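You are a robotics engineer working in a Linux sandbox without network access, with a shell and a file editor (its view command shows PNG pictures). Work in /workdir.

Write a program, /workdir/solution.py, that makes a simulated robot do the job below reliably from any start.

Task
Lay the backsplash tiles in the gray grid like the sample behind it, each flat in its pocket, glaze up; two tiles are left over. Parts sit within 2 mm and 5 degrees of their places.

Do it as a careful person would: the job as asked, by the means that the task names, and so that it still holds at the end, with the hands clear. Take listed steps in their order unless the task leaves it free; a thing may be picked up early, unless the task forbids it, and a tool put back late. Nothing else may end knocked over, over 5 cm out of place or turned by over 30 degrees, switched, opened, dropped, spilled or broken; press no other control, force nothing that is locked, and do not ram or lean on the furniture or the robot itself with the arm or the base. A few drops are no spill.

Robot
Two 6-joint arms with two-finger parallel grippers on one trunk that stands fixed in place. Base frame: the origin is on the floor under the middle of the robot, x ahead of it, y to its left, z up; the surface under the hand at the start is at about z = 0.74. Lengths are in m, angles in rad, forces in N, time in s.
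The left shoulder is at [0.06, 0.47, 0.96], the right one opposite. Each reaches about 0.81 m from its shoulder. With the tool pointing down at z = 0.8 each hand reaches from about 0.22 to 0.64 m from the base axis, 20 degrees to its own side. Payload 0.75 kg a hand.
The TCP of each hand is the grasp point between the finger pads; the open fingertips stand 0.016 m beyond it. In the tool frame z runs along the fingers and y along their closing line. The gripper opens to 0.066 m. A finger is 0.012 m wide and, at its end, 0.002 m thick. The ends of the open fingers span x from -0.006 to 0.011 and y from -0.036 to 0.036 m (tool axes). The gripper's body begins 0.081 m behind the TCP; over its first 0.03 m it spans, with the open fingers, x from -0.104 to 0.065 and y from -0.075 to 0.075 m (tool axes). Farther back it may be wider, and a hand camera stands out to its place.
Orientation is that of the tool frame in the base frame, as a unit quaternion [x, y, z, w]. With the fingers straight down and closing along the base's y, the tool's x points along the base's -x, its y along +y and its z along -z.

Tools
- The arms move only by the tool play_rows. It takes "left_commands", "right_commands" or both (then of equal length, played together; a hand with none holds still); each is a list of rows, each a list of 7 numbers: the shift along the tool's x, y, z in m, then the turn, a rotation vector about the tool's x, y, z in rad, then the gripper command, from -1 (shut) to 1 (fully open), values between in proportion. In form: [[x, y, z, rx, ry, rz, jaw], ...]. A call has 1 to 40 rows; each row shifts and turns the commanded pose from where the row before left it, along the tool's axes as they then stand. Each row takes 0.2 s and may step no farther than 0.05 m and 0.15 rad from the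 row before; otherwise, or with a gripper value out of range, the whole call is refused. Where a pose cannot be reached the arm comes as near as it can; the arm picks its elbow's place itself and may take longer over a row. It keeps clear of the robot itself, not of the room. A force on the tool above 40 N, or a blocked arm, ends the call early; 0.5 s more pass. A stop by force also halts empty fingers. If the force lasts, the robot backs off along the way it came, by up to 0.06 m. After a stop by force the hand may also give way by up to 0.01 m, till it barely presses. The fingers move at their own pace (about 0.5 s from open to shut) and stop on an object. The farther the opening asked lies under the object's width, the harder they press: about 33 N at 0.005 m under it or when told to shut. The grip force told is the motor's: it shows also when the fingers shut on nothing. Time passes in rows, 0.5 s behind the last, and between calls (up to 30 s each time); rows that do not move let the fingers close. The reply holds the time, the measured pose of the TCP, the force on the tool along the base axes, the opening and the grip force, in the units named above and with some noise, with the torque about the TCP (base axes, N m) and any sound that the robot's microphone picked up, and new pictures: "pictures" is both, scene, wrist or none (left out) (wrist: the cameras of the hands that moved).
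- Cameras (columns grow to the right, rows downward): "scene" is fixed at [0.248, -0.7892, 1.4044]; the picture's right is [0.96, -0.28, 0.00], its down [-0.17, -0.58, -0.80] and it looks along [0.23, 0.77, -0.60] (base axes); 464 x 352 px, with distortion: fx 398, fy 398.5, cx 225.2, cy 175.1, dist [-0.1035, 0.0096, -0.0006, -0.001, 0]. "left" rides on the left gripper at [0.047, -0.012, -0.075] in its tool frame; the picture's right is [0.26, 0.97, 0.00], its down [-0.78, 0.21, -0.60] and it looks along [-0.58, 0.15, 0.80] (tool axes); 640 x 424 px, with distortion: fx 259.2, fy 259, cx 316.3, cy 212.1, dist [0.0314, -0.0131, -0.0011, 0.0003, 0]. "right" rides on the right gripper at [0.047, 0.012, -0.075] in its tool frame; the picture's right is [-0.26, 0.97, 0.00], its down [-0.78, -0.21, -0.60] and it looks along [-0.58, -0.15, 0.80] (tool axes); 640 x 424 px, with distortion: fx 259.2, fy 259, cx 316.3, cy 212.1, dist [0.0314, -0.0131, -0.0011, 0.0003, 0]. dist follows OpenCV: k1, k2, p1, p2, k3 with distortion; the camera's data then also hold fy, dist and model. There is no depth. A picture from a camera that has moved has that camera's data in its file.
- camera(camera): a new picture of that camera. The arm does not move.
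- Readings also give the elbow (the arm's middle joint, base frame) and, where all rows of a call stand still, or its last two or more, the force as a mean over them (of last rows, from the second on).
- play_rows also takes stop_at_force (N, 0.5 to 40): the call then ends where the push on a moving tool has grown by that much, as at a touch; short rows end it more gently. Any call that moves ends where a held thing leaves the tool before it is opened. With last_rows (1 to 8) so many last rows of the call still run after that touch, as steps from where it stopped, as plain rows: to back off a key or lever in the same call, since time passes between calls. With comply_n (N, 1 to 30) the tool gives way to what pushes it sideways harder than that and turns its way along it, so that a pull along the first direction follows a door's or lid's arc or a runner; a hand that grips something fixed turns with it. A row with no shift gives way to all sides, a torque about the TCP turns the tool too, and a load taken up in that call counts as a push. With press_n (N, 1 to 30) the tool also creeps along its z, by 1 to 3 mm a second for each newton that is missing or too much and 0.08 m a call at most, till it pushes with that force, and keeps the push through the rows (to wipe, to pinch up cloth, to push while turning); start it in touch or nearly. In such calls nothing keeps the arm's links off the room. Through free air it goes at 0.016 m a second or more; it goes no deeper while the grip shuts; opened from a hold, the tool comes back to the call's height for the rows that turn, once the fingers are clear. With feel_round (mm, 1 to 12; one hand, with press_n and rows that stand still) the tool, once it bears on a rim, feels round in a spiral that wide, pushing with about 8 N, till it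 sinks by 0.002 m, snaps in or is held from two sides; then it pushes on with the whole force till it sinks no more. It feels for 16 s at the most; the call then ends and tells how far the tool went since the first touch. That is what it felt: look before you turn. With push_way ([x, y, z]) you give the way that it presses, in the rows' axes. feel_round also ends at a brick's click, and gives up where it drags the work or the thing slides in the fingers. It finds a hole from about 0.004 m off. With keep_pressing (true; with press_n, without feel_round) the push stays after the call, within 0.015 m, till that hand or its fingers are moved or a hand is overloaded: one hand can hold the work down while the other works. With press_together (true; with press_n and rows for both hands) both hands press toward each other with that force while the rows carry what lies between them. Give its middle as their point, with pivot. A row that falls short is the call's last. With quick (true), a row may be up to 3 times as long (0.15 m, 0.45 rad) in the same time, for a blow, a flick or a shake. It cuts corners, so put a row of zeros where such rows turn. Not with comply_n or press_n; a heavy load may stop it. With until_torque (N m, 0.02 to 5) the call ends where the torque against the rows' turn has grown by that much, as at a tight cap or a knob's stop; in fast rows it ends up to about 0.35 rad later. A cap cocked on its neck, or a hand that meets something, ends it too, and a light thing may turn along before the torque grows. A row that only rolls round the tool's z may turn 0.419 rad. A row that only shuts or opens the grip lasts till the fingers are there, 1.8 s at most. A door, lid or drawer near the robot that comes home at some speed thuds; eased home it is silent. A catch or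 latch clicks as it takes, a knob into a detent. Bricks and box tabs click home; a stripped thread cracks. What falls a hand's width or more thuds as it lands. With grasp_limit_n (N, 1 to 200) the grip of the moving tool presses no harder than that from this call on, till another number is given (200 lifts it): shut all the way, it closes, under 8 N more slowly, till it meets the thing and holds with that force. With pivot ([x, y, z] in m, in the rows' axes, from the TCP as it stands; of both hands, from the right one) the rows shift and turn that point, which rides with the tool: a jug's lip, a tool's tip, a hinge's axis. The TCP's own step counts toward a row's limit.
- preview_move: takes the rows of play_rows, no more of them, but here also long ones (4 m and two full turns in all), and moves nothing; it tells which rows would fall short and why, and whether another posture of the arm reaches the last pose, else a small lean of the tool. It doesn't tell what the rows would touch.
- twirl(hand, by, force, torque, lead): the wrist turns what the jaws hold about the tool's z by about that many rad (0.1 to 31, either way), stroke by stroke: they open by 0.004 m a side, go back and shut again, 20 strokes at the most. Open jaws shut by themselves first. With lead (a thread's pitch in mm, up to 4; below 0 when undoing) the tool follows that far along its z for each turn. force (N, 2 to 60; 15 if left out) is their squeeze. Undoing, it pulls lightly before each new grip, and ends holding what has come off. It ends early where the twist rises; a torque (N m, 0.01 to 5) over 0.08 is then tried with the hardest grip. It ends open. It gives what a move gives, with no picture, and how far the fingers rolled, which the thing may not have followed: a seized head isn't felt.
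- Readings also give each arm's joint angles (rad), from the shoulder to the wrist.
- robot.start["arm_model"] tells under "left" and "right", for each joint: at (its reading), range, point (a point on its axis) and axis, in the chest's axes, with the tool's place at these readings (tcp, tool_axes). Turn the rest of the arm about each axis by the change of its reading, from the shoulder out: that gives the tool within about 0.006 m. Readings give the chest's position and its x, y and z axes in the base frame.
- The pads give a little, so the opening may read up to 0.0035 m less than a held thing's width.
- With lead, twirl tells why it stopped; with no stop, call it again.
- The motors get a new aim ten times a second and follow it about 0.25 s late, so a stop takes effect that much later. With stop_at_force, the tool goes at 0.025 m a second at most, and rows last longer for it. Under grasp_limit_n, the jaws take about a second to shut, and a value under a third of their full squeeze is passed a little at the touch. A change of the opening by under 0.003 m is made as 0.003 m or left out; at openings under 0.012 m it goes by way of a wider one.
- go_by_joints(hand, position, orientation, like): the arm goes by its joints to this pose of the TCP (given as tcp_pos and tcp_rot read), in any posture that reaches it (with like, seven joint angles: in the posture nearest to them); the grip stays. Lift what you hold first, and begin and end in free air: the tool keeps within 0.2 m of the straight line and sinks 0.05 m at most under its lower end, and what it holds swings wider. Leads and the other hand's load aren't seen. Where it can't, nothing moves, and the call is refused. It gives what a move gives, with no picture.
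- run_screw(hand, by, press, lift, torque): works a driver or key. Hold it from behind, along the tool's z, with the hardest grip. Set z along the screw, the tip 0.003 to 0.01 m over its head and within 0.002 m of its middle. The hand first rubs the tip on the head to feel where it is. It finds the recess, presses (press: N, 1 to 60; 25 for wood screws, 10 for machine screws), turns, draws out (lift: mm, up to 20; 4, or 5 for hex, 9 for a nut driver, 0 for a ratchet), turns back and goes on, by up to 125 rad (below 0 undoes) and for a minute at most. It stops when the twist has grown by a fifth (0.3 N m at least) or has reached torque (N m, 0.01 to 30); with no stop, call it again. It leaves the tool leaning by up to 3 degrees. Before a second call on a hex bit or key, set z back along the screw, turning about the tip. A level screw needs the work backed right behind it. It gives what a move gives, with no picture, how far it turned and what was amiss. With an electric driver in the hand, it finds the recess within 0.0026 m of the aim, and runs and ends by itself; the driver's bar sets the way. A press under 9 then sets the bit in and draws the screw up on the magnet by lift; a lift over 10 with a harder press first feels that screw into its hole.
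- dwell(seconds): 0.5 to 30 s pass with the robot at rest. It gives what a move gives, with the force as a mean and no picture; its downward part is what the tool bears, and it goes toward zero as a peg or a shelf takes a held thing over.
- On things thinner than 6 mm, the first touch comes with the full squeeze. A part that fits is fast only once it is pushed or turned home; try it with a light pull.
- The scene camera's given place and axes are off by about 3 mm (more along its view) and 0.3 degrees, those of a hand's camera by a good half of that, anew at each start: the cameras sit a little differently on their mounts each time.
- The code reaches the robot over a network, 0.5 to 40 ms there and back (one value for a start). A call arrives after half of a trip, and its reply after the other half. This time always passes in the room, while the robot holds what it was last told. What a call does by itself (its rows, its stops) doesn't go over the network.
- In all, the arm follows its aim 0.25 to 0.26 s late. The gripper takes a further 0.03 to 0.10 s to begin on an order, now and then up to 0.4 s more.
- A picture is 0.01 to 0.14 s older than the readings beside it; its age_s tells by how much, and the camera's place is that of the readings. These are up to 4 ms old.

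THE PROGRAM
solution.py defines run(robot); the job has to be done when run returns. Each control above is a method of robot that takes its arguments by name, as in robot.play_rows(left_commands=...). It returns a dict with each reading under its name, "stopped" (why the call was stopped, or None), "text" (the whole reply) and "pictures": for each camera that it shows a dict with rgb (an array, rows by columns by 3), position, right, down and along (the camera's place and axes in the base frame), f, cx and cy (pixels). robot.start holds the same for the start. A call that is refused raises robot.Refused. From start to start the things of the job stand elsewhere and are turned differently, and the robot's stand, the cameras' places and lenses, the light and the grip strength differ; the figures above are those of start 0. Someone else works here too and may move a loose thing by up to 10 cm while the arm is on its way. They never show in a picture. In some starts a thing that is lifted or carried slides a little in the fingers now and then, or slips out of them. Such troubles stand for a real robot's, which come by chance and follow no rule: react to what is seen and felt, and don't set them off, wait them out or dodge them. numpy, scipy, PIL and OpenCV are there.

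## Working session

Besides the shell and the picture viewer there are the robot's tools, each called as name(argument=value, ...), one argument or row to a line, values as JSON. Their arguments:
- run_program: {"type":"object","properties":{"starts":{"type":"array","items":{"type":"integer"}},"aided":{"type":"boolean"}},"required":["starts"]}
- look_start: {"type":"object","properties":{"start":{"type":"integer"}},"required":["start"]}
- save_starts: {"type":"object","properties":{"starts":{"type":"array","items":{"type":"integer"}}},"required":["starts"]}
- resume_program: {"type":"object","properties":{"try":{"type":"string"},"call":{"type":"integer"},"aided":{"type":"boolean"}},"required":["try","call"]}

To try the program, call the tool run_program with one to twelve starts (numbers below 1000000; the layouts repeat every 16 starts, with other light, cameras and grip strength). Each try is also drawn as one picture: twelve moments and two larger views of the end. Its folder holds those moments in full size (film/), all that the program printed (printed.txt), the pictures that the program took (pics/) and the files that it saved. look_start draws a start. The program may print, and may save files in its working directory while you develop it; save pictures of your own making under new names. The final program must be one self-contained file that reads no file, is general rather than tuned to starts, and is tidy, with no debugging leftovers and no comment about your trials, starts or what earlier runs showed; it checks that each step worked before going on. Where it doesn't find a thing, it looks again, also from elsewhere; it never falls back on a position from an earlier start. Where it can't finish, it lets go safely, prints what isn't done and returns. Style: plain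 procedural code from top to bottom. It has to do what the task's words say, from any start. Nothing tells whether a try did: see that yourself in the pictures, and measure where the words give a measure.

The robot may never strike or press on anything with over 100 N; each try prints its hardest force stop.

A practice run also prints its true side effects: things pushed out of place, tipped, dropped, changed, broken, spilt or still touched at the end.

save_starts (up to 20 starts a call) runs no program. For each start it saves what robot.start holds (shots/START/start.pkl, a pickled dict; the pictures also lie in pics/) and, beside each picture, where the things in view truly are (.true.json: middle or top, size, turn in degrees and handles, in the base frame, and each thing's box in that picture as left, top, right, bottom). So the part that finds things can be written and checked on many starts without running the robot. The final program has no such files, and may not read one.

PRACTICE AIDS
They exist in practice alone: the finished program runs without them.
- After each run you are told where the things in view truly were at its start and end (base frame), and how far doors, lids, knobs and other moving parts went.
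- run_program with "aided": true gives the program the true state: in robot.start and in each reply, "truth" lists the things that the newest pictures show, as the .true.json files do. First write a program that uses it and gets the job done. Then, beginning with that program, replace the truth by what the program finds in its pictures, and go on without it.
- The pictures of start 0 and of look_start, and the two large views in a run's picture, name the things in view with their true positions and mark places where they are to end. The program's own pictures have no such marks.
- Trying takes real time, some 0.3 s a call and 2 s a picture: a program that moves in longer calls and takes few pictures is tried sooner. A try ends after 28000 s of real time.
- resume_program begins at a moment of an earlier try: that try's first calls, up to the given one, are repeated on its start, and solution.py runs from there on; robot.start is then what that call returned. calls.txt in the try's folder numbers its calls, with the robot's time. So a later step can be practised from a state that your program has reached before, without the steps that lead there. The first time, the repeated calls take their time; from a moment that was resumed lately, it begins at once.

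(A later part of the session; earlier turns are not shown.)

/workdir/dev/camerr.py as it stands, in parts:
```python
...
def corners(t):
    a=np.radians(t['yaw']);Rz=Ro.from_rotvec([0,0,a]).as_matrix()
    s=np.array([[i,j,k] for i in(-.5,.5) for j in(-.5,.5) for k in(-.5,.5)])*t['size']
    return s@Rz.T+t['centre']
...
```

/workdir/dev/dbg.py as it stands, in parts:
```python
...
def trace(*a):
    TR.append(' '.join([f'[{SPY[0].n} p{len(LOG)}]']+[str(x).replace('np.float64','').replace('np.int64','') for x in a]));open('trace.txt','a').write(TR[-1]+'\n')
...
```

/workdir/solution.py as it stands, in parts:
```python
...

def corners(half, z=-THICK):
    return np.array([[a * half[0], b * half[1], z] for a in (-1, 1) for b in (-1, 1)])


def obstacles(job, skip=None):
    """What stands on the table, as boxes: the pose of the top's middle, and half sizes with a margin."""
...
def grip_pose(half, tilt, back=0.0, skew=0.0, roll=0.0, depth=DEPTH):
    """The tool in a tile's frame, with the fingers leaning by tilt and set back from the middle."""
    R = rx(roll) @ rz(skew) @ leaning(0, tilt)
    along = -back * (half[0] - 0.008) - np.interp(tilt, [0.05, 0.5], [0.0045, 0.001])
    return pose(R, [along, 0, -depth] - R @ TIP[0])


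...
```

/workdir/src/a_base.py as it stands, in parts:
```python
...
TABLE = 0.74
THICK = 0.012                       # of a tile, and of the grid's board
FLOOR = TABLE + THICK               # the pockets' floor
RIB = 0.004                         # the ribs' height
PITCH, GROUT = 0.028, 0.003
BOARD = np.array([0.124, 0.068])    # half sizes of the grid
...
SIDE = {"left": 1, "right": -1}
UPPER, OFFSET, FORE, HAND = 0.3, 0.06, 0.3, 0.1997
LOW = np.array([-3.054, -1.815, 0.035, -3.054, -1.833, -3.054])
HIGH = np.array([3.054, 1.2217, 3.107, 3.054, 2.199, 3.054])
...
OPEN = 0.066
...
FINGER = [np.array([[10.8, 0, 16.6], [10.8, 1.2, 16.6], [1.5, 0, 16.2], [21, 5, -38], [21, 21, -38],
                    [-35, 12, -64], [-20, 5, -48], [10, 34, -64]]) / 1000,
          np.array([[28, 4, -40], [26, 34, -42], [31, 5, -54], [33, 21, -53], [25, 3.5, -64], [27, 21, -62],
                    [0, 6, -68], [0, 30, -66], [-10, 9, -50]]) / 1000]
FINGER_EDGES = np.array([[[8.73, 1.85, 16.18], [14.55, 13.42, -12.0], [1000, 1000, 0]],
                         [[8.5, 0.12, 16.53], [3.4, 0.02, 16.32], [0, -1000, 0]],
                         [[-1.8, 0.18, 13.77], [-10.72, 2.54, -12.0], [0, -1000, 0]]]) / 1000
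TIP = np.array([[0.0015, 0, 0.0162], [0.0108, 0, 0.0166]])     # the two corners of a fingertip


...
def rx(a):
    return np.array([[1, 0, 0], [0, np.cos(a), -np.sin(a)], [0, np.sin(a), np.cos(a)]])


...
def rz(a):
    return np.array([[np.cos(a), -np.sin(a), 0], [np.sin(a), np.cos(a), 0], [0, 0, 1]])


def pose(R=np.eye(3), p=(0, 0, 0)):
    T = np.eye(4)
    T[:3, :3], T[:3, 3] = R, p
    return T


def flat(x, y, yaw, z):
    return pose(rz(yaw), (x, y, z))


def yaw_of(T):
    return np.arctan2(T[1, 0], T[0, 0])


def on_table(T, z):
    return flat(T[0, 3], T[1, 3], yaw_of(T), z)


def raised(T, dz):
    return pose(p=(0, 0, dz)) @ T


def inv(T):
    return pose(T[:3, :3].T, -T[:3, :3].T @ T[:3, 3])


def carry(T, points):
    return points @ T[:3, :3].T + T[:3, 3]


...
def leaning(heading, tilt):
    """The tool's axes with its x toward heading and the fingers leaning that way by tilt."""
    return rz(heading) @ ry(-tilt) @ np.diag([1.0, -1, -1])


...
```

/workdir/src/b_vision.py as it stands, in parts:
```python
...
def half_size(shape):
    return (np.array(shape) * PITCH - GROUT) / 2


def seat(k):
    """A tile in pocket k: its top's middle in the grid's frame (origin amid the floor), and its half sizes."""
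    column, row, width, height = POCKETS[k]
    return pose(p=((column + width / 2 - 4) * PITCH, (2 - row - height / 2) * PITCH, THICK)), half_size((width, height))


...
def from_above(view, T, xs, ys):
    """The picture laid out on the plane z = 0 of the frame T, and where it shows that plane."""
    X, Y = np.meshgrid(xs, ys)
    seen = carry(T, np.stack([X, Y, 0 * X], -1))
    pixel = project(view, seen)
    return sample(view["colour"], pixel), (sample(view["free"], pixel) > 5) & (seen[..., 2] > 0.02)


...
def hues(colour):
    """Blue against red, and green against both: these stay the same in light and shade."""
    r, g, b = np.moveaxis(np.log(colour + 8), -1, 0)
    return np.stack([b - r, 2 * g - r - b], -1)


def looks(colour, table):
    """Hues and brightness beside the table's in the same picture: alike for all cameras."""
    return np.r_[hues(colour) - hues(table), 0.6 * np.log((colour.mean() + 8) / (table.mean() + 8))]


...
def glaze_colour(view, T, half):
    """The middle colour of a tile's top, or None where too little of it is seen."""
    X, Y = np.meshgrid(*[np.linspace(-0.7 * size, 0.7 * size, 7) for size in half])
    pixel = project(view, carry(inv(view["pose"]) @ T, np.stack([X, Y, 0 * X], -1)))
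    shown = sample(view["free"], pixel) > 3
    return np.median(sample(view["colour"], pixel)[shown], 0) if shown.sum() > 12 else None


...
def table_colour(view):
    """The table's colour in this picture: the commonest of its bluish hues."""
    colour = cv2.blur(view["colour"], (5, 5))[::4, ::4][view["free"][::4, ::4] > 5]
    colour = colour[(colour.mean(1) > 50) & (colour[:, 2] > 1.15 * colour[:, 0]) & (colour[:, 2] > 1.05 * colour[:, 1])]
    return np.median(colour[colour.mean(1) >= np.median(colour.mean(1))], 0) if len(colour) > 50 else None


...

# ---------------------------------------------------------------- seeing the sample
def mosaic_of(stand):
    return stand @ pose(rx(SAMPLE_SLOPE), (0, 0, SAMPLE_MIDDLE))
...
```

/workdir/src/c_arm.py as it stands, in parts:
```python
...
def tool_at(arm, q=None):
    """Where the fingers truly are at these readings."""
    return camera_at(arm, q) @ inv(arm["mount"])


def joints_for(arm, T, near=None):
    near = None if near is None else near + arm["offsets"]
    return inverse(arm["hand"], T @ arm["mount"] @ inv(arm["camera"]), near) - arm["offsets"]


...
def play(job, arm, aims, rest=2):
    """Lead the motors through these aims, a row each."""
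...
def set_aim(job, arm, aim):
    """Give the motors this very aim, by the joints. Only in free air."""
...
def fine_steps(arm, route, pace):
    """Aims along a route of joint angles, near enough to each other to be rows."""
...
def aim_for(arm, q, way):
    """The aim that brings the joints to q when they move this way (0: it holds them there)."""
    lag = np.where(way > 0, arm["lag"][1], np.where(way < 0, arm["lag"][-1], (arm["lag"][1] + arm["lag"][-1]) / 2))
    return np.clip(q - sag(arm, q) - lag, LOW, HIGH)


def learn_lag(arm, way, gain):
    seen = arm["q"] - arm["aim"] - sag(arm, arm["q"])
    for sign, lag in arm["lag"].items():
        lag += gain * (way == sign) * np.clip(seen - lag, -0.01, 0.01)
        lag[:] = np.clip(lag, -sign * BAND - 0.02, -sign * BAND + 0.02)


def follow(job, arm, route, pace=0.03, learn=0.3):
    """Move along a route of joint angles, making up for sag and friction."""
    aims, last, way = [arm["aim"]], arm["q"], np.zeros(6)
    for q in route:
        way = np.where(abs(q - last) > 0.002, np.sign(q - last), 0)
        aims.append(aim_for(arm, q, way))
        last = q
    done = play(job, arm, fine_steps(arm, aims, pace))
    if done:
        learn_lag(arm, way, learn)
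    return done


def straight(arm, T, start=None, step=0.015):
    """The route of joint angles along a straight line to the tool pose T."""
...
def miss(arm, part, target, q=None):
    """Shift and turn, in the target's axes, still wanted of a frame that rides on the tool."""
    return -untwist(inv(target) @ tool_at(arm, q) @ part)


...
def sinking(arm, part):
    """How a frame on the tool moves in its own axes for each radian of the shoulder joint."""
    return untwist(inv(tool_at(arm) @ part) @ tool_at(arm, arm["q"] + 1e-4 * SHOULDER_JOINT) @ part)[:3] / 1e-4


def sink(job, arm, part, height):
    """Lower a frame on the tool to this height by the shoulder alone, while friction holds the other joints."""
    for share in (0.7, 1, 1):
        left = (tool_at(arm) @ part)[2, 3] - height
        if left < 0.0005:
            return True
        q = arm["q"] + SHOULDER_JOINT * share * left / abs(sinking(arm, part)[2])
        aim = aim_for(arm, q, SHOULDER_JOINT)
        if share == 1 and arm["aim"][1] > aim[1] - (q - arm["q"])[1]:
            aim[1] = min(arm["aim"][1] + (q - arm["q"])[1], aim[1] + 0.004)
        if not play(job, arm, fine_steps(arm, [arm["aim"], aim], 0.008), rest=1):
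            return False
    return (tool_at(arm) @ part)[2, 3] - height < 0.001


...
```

View /workdir/dev/m.png

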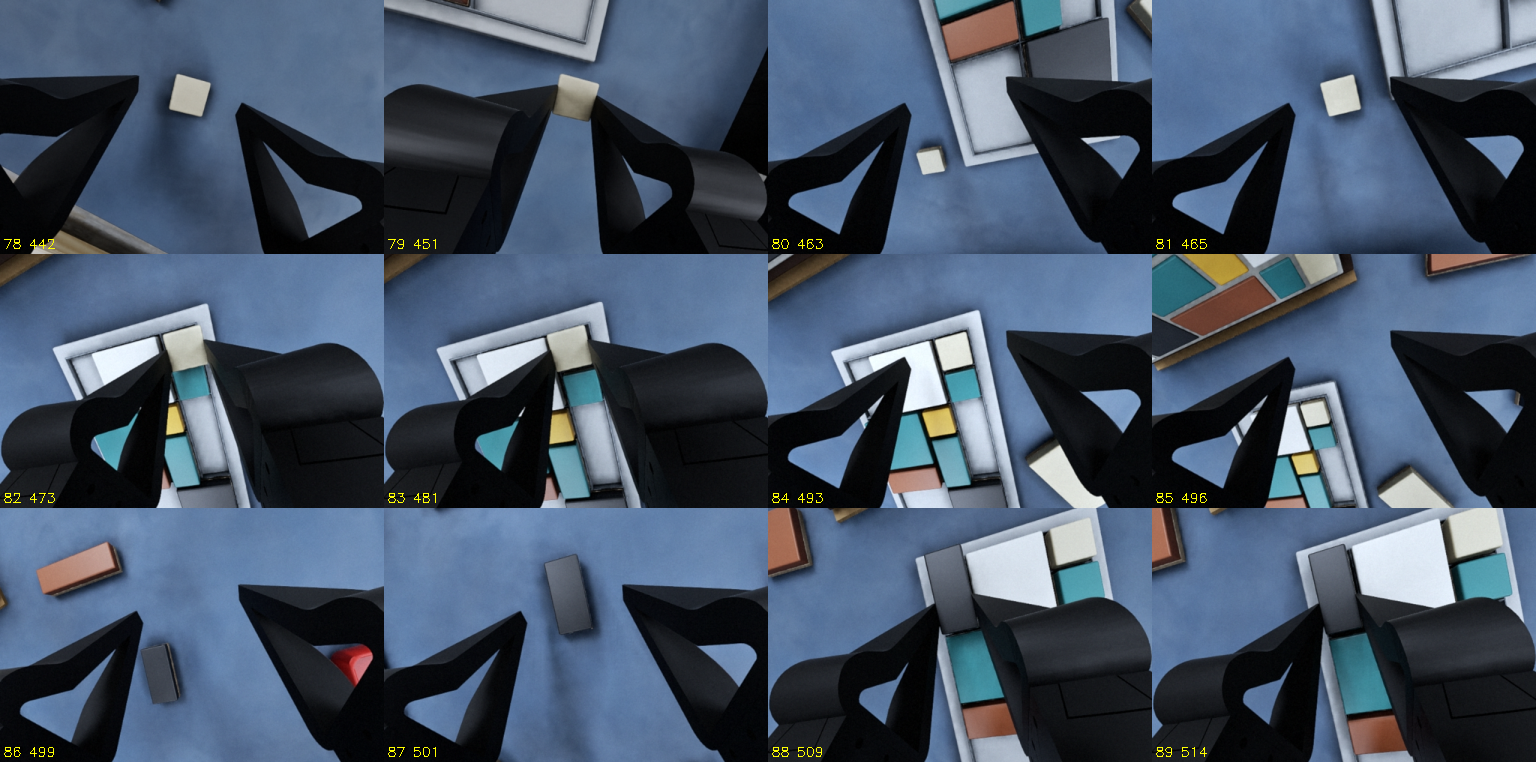

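```bash
cd /workdir; rm -rf src_016; cp -r src src_016; python - <<'EOF'
import re
def sub(path, old, new, count=1):
    s=open(path).read(); assert s.count(old)>=1,(path,old); assert count!=1 or s.count(old)==1,(path,old,s.count(old)); open(path,'w').write(s.replace(old,new))

# ---- base
sub('src/a_base.py','''TIP = np.array([[0.0015, 0, 0.0162], [0.0108, 0, 0.0166]])     # the two corners of a fingertip
''','''TIP = np.array([0.0015, 0, 0.0162])     # the corner of a fingertip that is lowest when the hand leans
FINGER_END = np.array([[rear + part * (11 - rear), y, z] for rear, thick, z in ((1.5, 2, 16.3), (-3, 4, 11), (-5, 6.5, 5))
                       for part in (0, 0.5, 1) for y in (0.5, thick)]) / 1000
''')
sub('src/a_base.py','''def inv(T):''','''def corners(half, z=-THICK):
    return np.array([[a * half[0], b * half[1], z] for a in (-1, 1) for b in (-1, 1)])


def inv(T):''')
sub('src/d_plan.py','''def corners(half, z=-THICK):
    return np.array([[a * half[0], b * half[1], z] for a in (-1, 1) for b in (-1, 1)])


''','')
sub('src/d_plan.py','R @ TIP[0])','R @ TIP)')

# ---- vision
sub('src/b_vision.py','''    return np.r_[hues(colour) - hues(table), 0.6 * np.log((colour.mean() + 8) / (table.mean() + 8))]
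''','''    return np.concatenate([hues(colour) - hues(table), 0.6 * np.log((colour.mean(-1, keepdims=True) + 8) / (table.mean() + 8))], -1)
''')
sub('src/b_vision.py','''# ---------------------------------------------------------------- seeing the sample
''','''def off_colour(views, T, tile):
    """How unlike the tile's glaze the top of a tile at T looks, in the view where it does least."""
    seen = [(glaze_colour(view, T, tile["half"]), table_colour(view)) for view in views]
    return min((np.linalg.norm(looks(colour, table) - tile["looks"]) for colour, table in seen
                if colour is not None and table is not None), default=9)


def likely_places(views, tile, spot, count, cell=0.0015):
    """Where round a spot the views show a patch with the tile's colour and outline, at any height that it may lie at."""
    steps, found = np.arange(-0.12, 0.12, cell), []
    a, b = (tile["half"] / cell).round().astype(int)
    views = [(view, table_colour(view)) for view in views]
    for z in FLOOR + np.arange(0, 0.025, 0.006):
        for yaw in np.arange(0, np.pi / (1 + (a == b)), np.pi / 24):
            frame, total = flat(*spot[:2], yaw, z), 0
            for view, table in views:
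                colour, shown = from_above(view, inv(view["pose"]) @ frame, steps, steps)
                like = 0.5 if table is None else np.exp(-((looks(colour, table) - tile["looks"]) ** 2).sum(2) / 0.25)
                slopes = [np.minimum(np.linalg.norm(cv2.Sobel(colour, cv2.CV_32F, *way), axis=2) / 160, 1) for way in ((1, 0), (0, 1))]
                total = total + shown * np.array(np.broadcast_arrays(1, like, slopes[0] - slopes[1], slopes[1] - slopes[0]))
            like, upright, level = np.float32(total[1:] / (total[0] + 0.3))
            inside = cv2.blur(like * (1 - abs(upright)), (2 * a - 5, 2 * b - 5))
            upright = cv2.blur(cv2.dilate(np.maximum(upright, 0), np.ones((1, 3))), (1, 2 * b - 3))
            level = cv2.blur(cv2.dilate(np.maximum(level, 0), np.ones((3, 1))), (2 * a - 3, 1))
            sides = np.array([np.roll(upright, a, 1), np.roll(upright, -a, 1), np.roll(level, b, 0), np.roll(level, -b, 0)])
            score = inside * (sides.mean(0) + sides.min(0))
            rows, columns = np.nonzero((score == cv2.dilate(score, np.ones((9, 9)))) & (score > 0.08))
            found += [(score[row, column], frame @ pose(p=(steps[column], steps[row], 0))) for row, column in zip(rows, columns)]
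    places = []
    for _, T in sorted(found, key=lambda entry: -entry[0]):
        if len(places) < count and sum(np.linalg.norm(T[:2, 3] - other[:2, 3]) < 0.01 for other in places) < 3:
            places.append(T)
    return places


# ---------------------------------------------------------------- seeing the sample
''')

# ---- arm
sub('src/c_arm.py','''    """Move along a route of joint angles, making up for sag and friction."""
    aims, last, way = [arm["aim"]], arm["q"], np.zeros(6)
    for q in route:
        way = np.where(abs(q - last) > 0.002, np.sign(q - last), 0)
        aims.append(aim_for(arm, q, way))
        last = q
    done = play(job, arm, fine_steps(arm, aims, pace))
    if done:
        learn_lag(arm, way, learn)
    return done
''','''    """Move along a route of joint angles, making up for sag and friction. The slack is taken up first."""
    steps = np.diff([arm["q"], *route], axis=0)
    ways = np.where(abs(steps) > 0.002, np.sign(steps), 0)
    aims = [arm["aim"], aim_for(arm, arm["q"], ways[0])] + [aim_for(arm, q, way) for q, way in zip(route, ways)]
    done = play(job, arm, fine_steps(arm, aims, pace))
    if done:
        learn_lag(arm, ways[-1], learn)
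    return done
''')
sub('src/c_arm.py','''def sink(job, arm, part, height):''','''def slope_down(arm, part):
    """How far that frame stands aside, along its x and y, for each step of height on that way."""
    way = sinking(arm, part)
    return way[:2] / way[2]


def sink(job, arm, part, height):''')
EOF
cat > src/d_plan.py <<'EOF'


# ---------------------------------------------------------------- room for the hand
DEPTH = 0.004           # the fingertips hold a tile this far below its top
CARRY = 0.782           # the lowest point of hand and load between places
TILTS = (0.05, 0.15, 0.25, 0.33, 0.4, 0.47, 0.54, 0.6)
# How much wider than a tile the fingers open, the margin that they then keep from other things, and the cost.
GAPS = ((0.014, 0.003, 0), (0.007, 0.001, 1), (0.0025, -0.0005, 2))
BODY = np.array([[x, y, -0.081] for x in (-0.104, -0.06, -0.02, 0.02, 0.065) for y in np.linspace(-0.075, 0.075, 7)]
                + [[0.07, y, -0.058] for y in (-0.04, 0, 0.04)]
                + [[x, y, -0.15] for x in (-0.09, 0, 0.07) for y in (-0.07, 0, 0.07)])
PLATE = pose(p=(0, 0, 0.835)), np.array([0.21, 0.7])        # the robot's base plate
FINGER_POINTS = np.vstack(FINGER + [FINGER_EDGES[:, 1]])


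def both_fingers(points, opening):
    finger = points + [0, opening / 2, 0]
    return np.vstack([finger, finger * [1, -1, 1]])


def hand_points(opening, tips=True):
    return np.vstack([BODY, both_fingers(FINGER_POINTS[tips | (FINGER_POINTS[:, 2] < 0)], opening)])


def laid(job):
    return [tile["pocket"] for tile in job["tiles"] if tile["laid"]]


def in_hand(job):
    return [arm["held"]["tile"] for arm in job["arms"].values() if arm["held"]]


def loose(job, skip=None):
    return [tile for tile in job["tiles"] if not tile["laid"] and not any(tile is other for other in [skip, *in_hand(job)])]


def as_boxes(things):
    """Upright boxes for headroom(), from the pose of each one's top and its half sizes."""
    return np.array([inv(on_table(T, T[2, 3])) for T, _ in things]), np.array([half for _, half in things])


def obstacles(job, skip=None):
    """What stands on the table, roughly and with a margin."""
    things = [PLATE] + [(tile["pose"], tile["half"] + 0.003) for tile in loose(job, skip)]
    things.append((raised(job["grid"], THICK if laid(job) else RIB), BOARD + 0.003))
    for front, top in ((-0.05, 0.05), (-0.025, 0.1), (0.004, 0.157)):
        things.append((job["sample"] @ pose(p=(0, (0.1 + front) / 2, top)), np.array([0.136, (0.1 - front) / 2])))
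    return as_boxes(things)


def near_things(job, skip, margin):
    """What the fingertips may meet: the board, its ribs and each tile."""
    things = [(job["grid"], BOARD), (raised(job["grid"], RIB), half_size((8, 4)) + GROUT)]
    things += [(job["grid"] @ seat(k)[0], seat(k)[1]) for k in laid(job)]
    things += [(tile["pose"], tile["half"]) for tile in loose(job, skip)]
    return as_boxes([(T, half + margin) for T, half in things])


def headroom(boxes, points):
    """The least height of the points above whatever lies under them."""
    local = np.einsum("bij,pj->bpi", boxes[0][:, :3, :3], points) + boxes[0][:, None, :3, 3]
    over = (abs(local[..., :2]) < boxes[1][:, None]).all(2)
    return min(points[:, 2].min() - TABLE, local[over, 2].min(initial=1.0))


def reachable(q, margin=1.0):
    room = margin * np.array([0.05, 0.02, 0.3, 0.05, 0.05, 0.06])
    return (q > LOW + room).all() and (q < HIGH - room).all()


def can_stand(arm, boxes, T, opening, tips=True, margin=1.0):
    """The joint angles for a tool pose, if the arm reaches it and can lift from it, and the hand has room."""
    q = joints_for(arm, T)
    fine = (reachable(q, margin) and reachable(joints_for(arm, raised(T, 0.035), q), margin)
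            and (T[:3, 3] - HAND * T[:3, 2])[0] > 0.2 and headroom(boxes, carry(T, hand_points(opening, tips))) > 0.003)
    return q if fine else None


# ---------------------------------------------------------------- choosing how to carry a tile
def quarter_turns(T, half):
    """The tile's frames whose y side fits between the fingers."""
    turned = [(T @ pose(rz(k * np.pi / 2)), half[::-1] if k % 2 else half) for k in range(4)]
    return [(frame, size) for frame, size in turned if 2 * size[1] < OPEN - 0.008]


def grip_pose(half, tilt, back=0.0, skew=0.0, roll=0.0, depth=DEPTH):
    """The tool in a tile's frame, with the fingers leaning by tilt and set back from the middle."""
    R = rx(roll) @ rz(skew) @ leaning(0, tilt)
    along = -back * (half[0] - 0.008) - np.interp(tilt, [0.05, 0.5], [0.0045, 0.001])
    return pose(R, [along, 0, -depth] - R @ TIP)


def grips(job, T, half, skip, rough=False):
    """The ways in which a hand reaches a tile that lies at T. Rough ones lie askew, and serve only to shift it.

    A stretched arm costs more, since it moves in coarser steps."""
    boxes, ways = obstacles(job, skip), []
    twists = [(skew, roll) for skew in np.arange(-0.8, 0.9, 0.2) for roll in (0, -0.1, 0.1)] if rough else [(0, 0)]
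    for arm in job["arms"].values():
        for frame, size in quarter_turns(T, half):
            for tilt in TILTS[1::2] if rough else TILTS:
                for back in (0, 0.45, 0.9)[:3 - rough] if size[0] > 0.02 else (0,):
                    for skew, roll in twists:
                        grip = grip_pose(size, tilt, back, skew, roll, DEPTH + 0.0012 * rough)
                        width = (2 * size[1] + 0.01 * abs(np.sin(skew))) / np.cos(skew)
                        q = can_stand(arm, boxes, frame @ grip, width + 0.014, tips=False) if width < 0.056 else None
                        if q is not None:
                            cost = (np.interp(tilt, [0, 0.4, 0.47, 0.6], [0.6, 0, 0.1, 0.9]) + 50 * back * size[0]
                                    + 6 * abs(skew) + 8 * abs(roll) + 0.025 / (HIGH[1] - q[1])
                                    + np.interp(q[2], [0.5, 0.8, 1.1], [1.0, 0.35, 0]))
                            ways.append(dict(arm=arm, frame=frame, half=size, grip=grip, q=q, width=width, cost=cost,
                                             kind=(arm["hand"], *size.round(4), tilt, back)))
    return ways


def takes(job, tile, rough=False):
    """The ways to take a tile. Where it is hemmed in, the fingers open less and may go less deep."""
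    near, ways = [near_things(job, tile, margin) for _, margin, _ in GAPS], []
    for way in grips(job, tile["pose"], tile["half"], tile, rough):
        choices = []
        for boxes, (gap, margin, cost) in zip(near, GAPS):
            tips = carry(way["frame"] @ way["grip"], both_fingers(FINGER_END, way["width"] + gap))
            short = max(0, margin - headroom(boxes, tips))
            choices.append((cost + 1200 * short, short, gap))
        hemmed, short, gap = min(choices)
        if short < 0.0025:
            ways.append(dict(way, grip=raised(way["grip"], short), gap=gap, hemmed=hemmed, cost=way["cost"] + hemmed))
    return ways


def crowding(job, way):
    """How many of the two fingers come down beside a laid tile."""
    tips = carry(way["frame"] @ way["grip"], both_fingers(FINGER_END, way["width"] + 0.005))
    boxes = near_things(job, None, 0.003)
    return sum(headroom(boxes, finger) < 0.001 for finger in np.split(tips, 2))


def approach(job, way):
    """By which hand and from which side a pocket is reached."""
    return way["arm"]["hand"], round(yaw_of(inv(job["grid"]) @ way["frame"]) / (np.pi / 2)) % 4


def lays(job, tile):
    """The ways to hold a tile in its pocket."""
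    middle, half = seat(tile["pocket"])
    others = dict(job, tiles=[other for other in job["tiles"] if other is not tile])
    return [dict(way, cost=way["cost"] + 0.8 * crowding(others, way) + 0.5 * tile["failed"].count(approach(job, way)))
            for way in grips(job, job["grid"] @ middle, half, tile)]


def easiest(ways, count):
    return sorted(ways, key=lambda way: way["cost"])[:count]


def swing(a, b):
    return 0.15 * abs(a["q"] - b["q"]).max()


def disc(radius):
    return np.array([[r * np.cos(a), r * np.sin(a), 0] for r in (0, radius / 2, radius) for a in np.arange(0, 6.28, 0.35)])


def free_spots(job, tile):
    """Places on the near part of the table with room for the tile and the fingers, nearest to the middle first."""
    boxes, room = obstacles(job, tile), disc(np.linalg.norm(tile["half"]) + 0.012)
    spots = [np.array([x, y, TABLE + 0.005]) for x in np.arange(0.32, 0.56, 0.03) for y in np.arange(-0.3, 0.31, 0.03)]
    spots.sort(key=lambda spot: np.hypot(spot[0] - 0.33, spot[1]))
    return [spot for spot in spots if headroom(boxes, room + spot) > 0]


def stop_over(job, tile, firsts, seconds):
    """A way to take the tile and a place to set it down, from where it can go on to its pocket."""
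    boxes, plans = obstacles(job, tile), []
    firsts = [way for arm in job["arms"].values() for way in easiest([way for way in firsts if way["arm"] is arm], 2)]
    for spot in free_spots(job, tile):
        for yaw in np.arange(0, 6.28, np.pi / 6):
            T = flat(spot[0], spot[1], yaw, FLOOR)
            for first in firsts:
                q = can_stand(first["arm"], boxes, T @ first["grip"], first["width"] + 0.014, margin=2)
                if q is None:
                    continue
                put = dict(first, frame=T, q=q)
                onward = next((way["cost"] for way in easiest(seconds, 12) for frame, size in quarter_turns(T, first["half"])
                               if np.allclose(size, way["half"])
                               and can_stand(way["arm"], boxes, frame @ way["grip"], way["width"] + 0.014, margin=3) is not None), None)
                if onward is not None:
                    plans.append((first["cost"] + swing(first, put) + onward, first, put))
        if len(plans) > 40:
            break
    return min(plans, key=lambda plan: plan[0]) if plans else None


def plan_move(job, tile, seconds):
    """How to take a tile and where to bring it: (take, put, whether put is its pocket), or None."""
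    firsts = takes(job, tile)
    if not firsts:
        return None
    direct = min(((first["hemmed"] + second["cost"] + swing(first, second), first, second) for second in seconds
                  for first in firsts if first["kind"] == second["kind"]), key=lambda plan: plan[0], default=None)
    least = min(way["hemmed"] for way in firsts) + min(way["cost"] for way in seconds)
    if direct is None or direct[0] > least + 2.0 + 2 * tile["stops"]:
        staged = stop_over(job, tile, firsts, seconds)
        if staged:
            return staged[1], staged[2], False
    return direct and (direct[1], direct[2], True)


# ---------------------------------------------------------------- getting about
def travel(job, arm, T):
    """Go to a tool pose: up, then level and low across the table, drawn in where something is in the way."""
    points = hand_points(arm["width"])
    if arm["held"]:
        points = np.vstack([points, carry(arm["held"]["part"], corners(arm["held"]["half"]))])
    boxes = obstacles(job)
    height = CARRY + 0.015 * any(tile["lost"] or tile["astray"] for tile in loose(job))
    up = np.array([0, -1.0, 0, 0, 1, 0])

    def lowest(q):
        return carry(tool_at(arm, q), points)[:, 2].min()

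    rise = straight(arm, raised(tool_at(arm), max(0, height - lowest(arm["q"]))))
    first, last = rise[-1], joints_for(arm, raised(T, max(0, height - lowest(joints_for(arm, T)))))
    parts = np.linspace(0, 1, 3 + int(abs((last - first) * [10, 10, 10, 7, 7, 7]).max()))[1:-1]
    for draw_in, over in ((0, 0), (0.2, 0), (0.4, 0), (0.6, 0), (0.4, 0.05), (0.5, 0.1), (0.6, 0.16)):
        route = []
        for part in parts:
            bump = np.sin(np.pi * part) ** 0.6
            q = first + (last - first) * part + bump * draw_in * np.array([0, -0.5, 1, 0, -0.5, 0])
            level = lowest(first) + (lowest(last) - lowest(first)) * part + bump * over
            for _ in range(2):
                q = q + up * np.clip((level - lowest(q)) * 0.01 / (lowest(q + 0.01 * up) - lowest(q)), -0.3, 0.3)
            route.append(np.clip(q, LOW, HIGH))
        if min(headroom(boxes, carry(tool_at(arm, q), points)) for q in route) > 0.01:
            break
    trace("travel", draw_in, over, len(parts))  #dbg
    if not follow(job, arm, rise + route + [last] + straight(arm, T, last)[:-1] + [joints_for(arm, T)], 0.04, learn=0):
        return False
    set_aim(job, arm, arm["aim"])
    return abs(miss(arm, np.eye(4), T)[:3]).max() < 0.015


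def parking(arm):
    side = SIDE[arm["hand"]]
    return pose(leaning(-0.6 * side, 0), (0.28, 0.36 * side, 0.95))


def park(job, arm):
    return np.linalg.norm(tool_at(arm)[:3, 3] - parking(arm)[:3, 3]) < 0.03 or travel(job, arm, parking(arm))


def make_way(job, arm):
    """Park the other arm."""
    return all(park(job, other) for other in job["arms"].values() if other is not arm)
EOF
```

```text
(no output)
```

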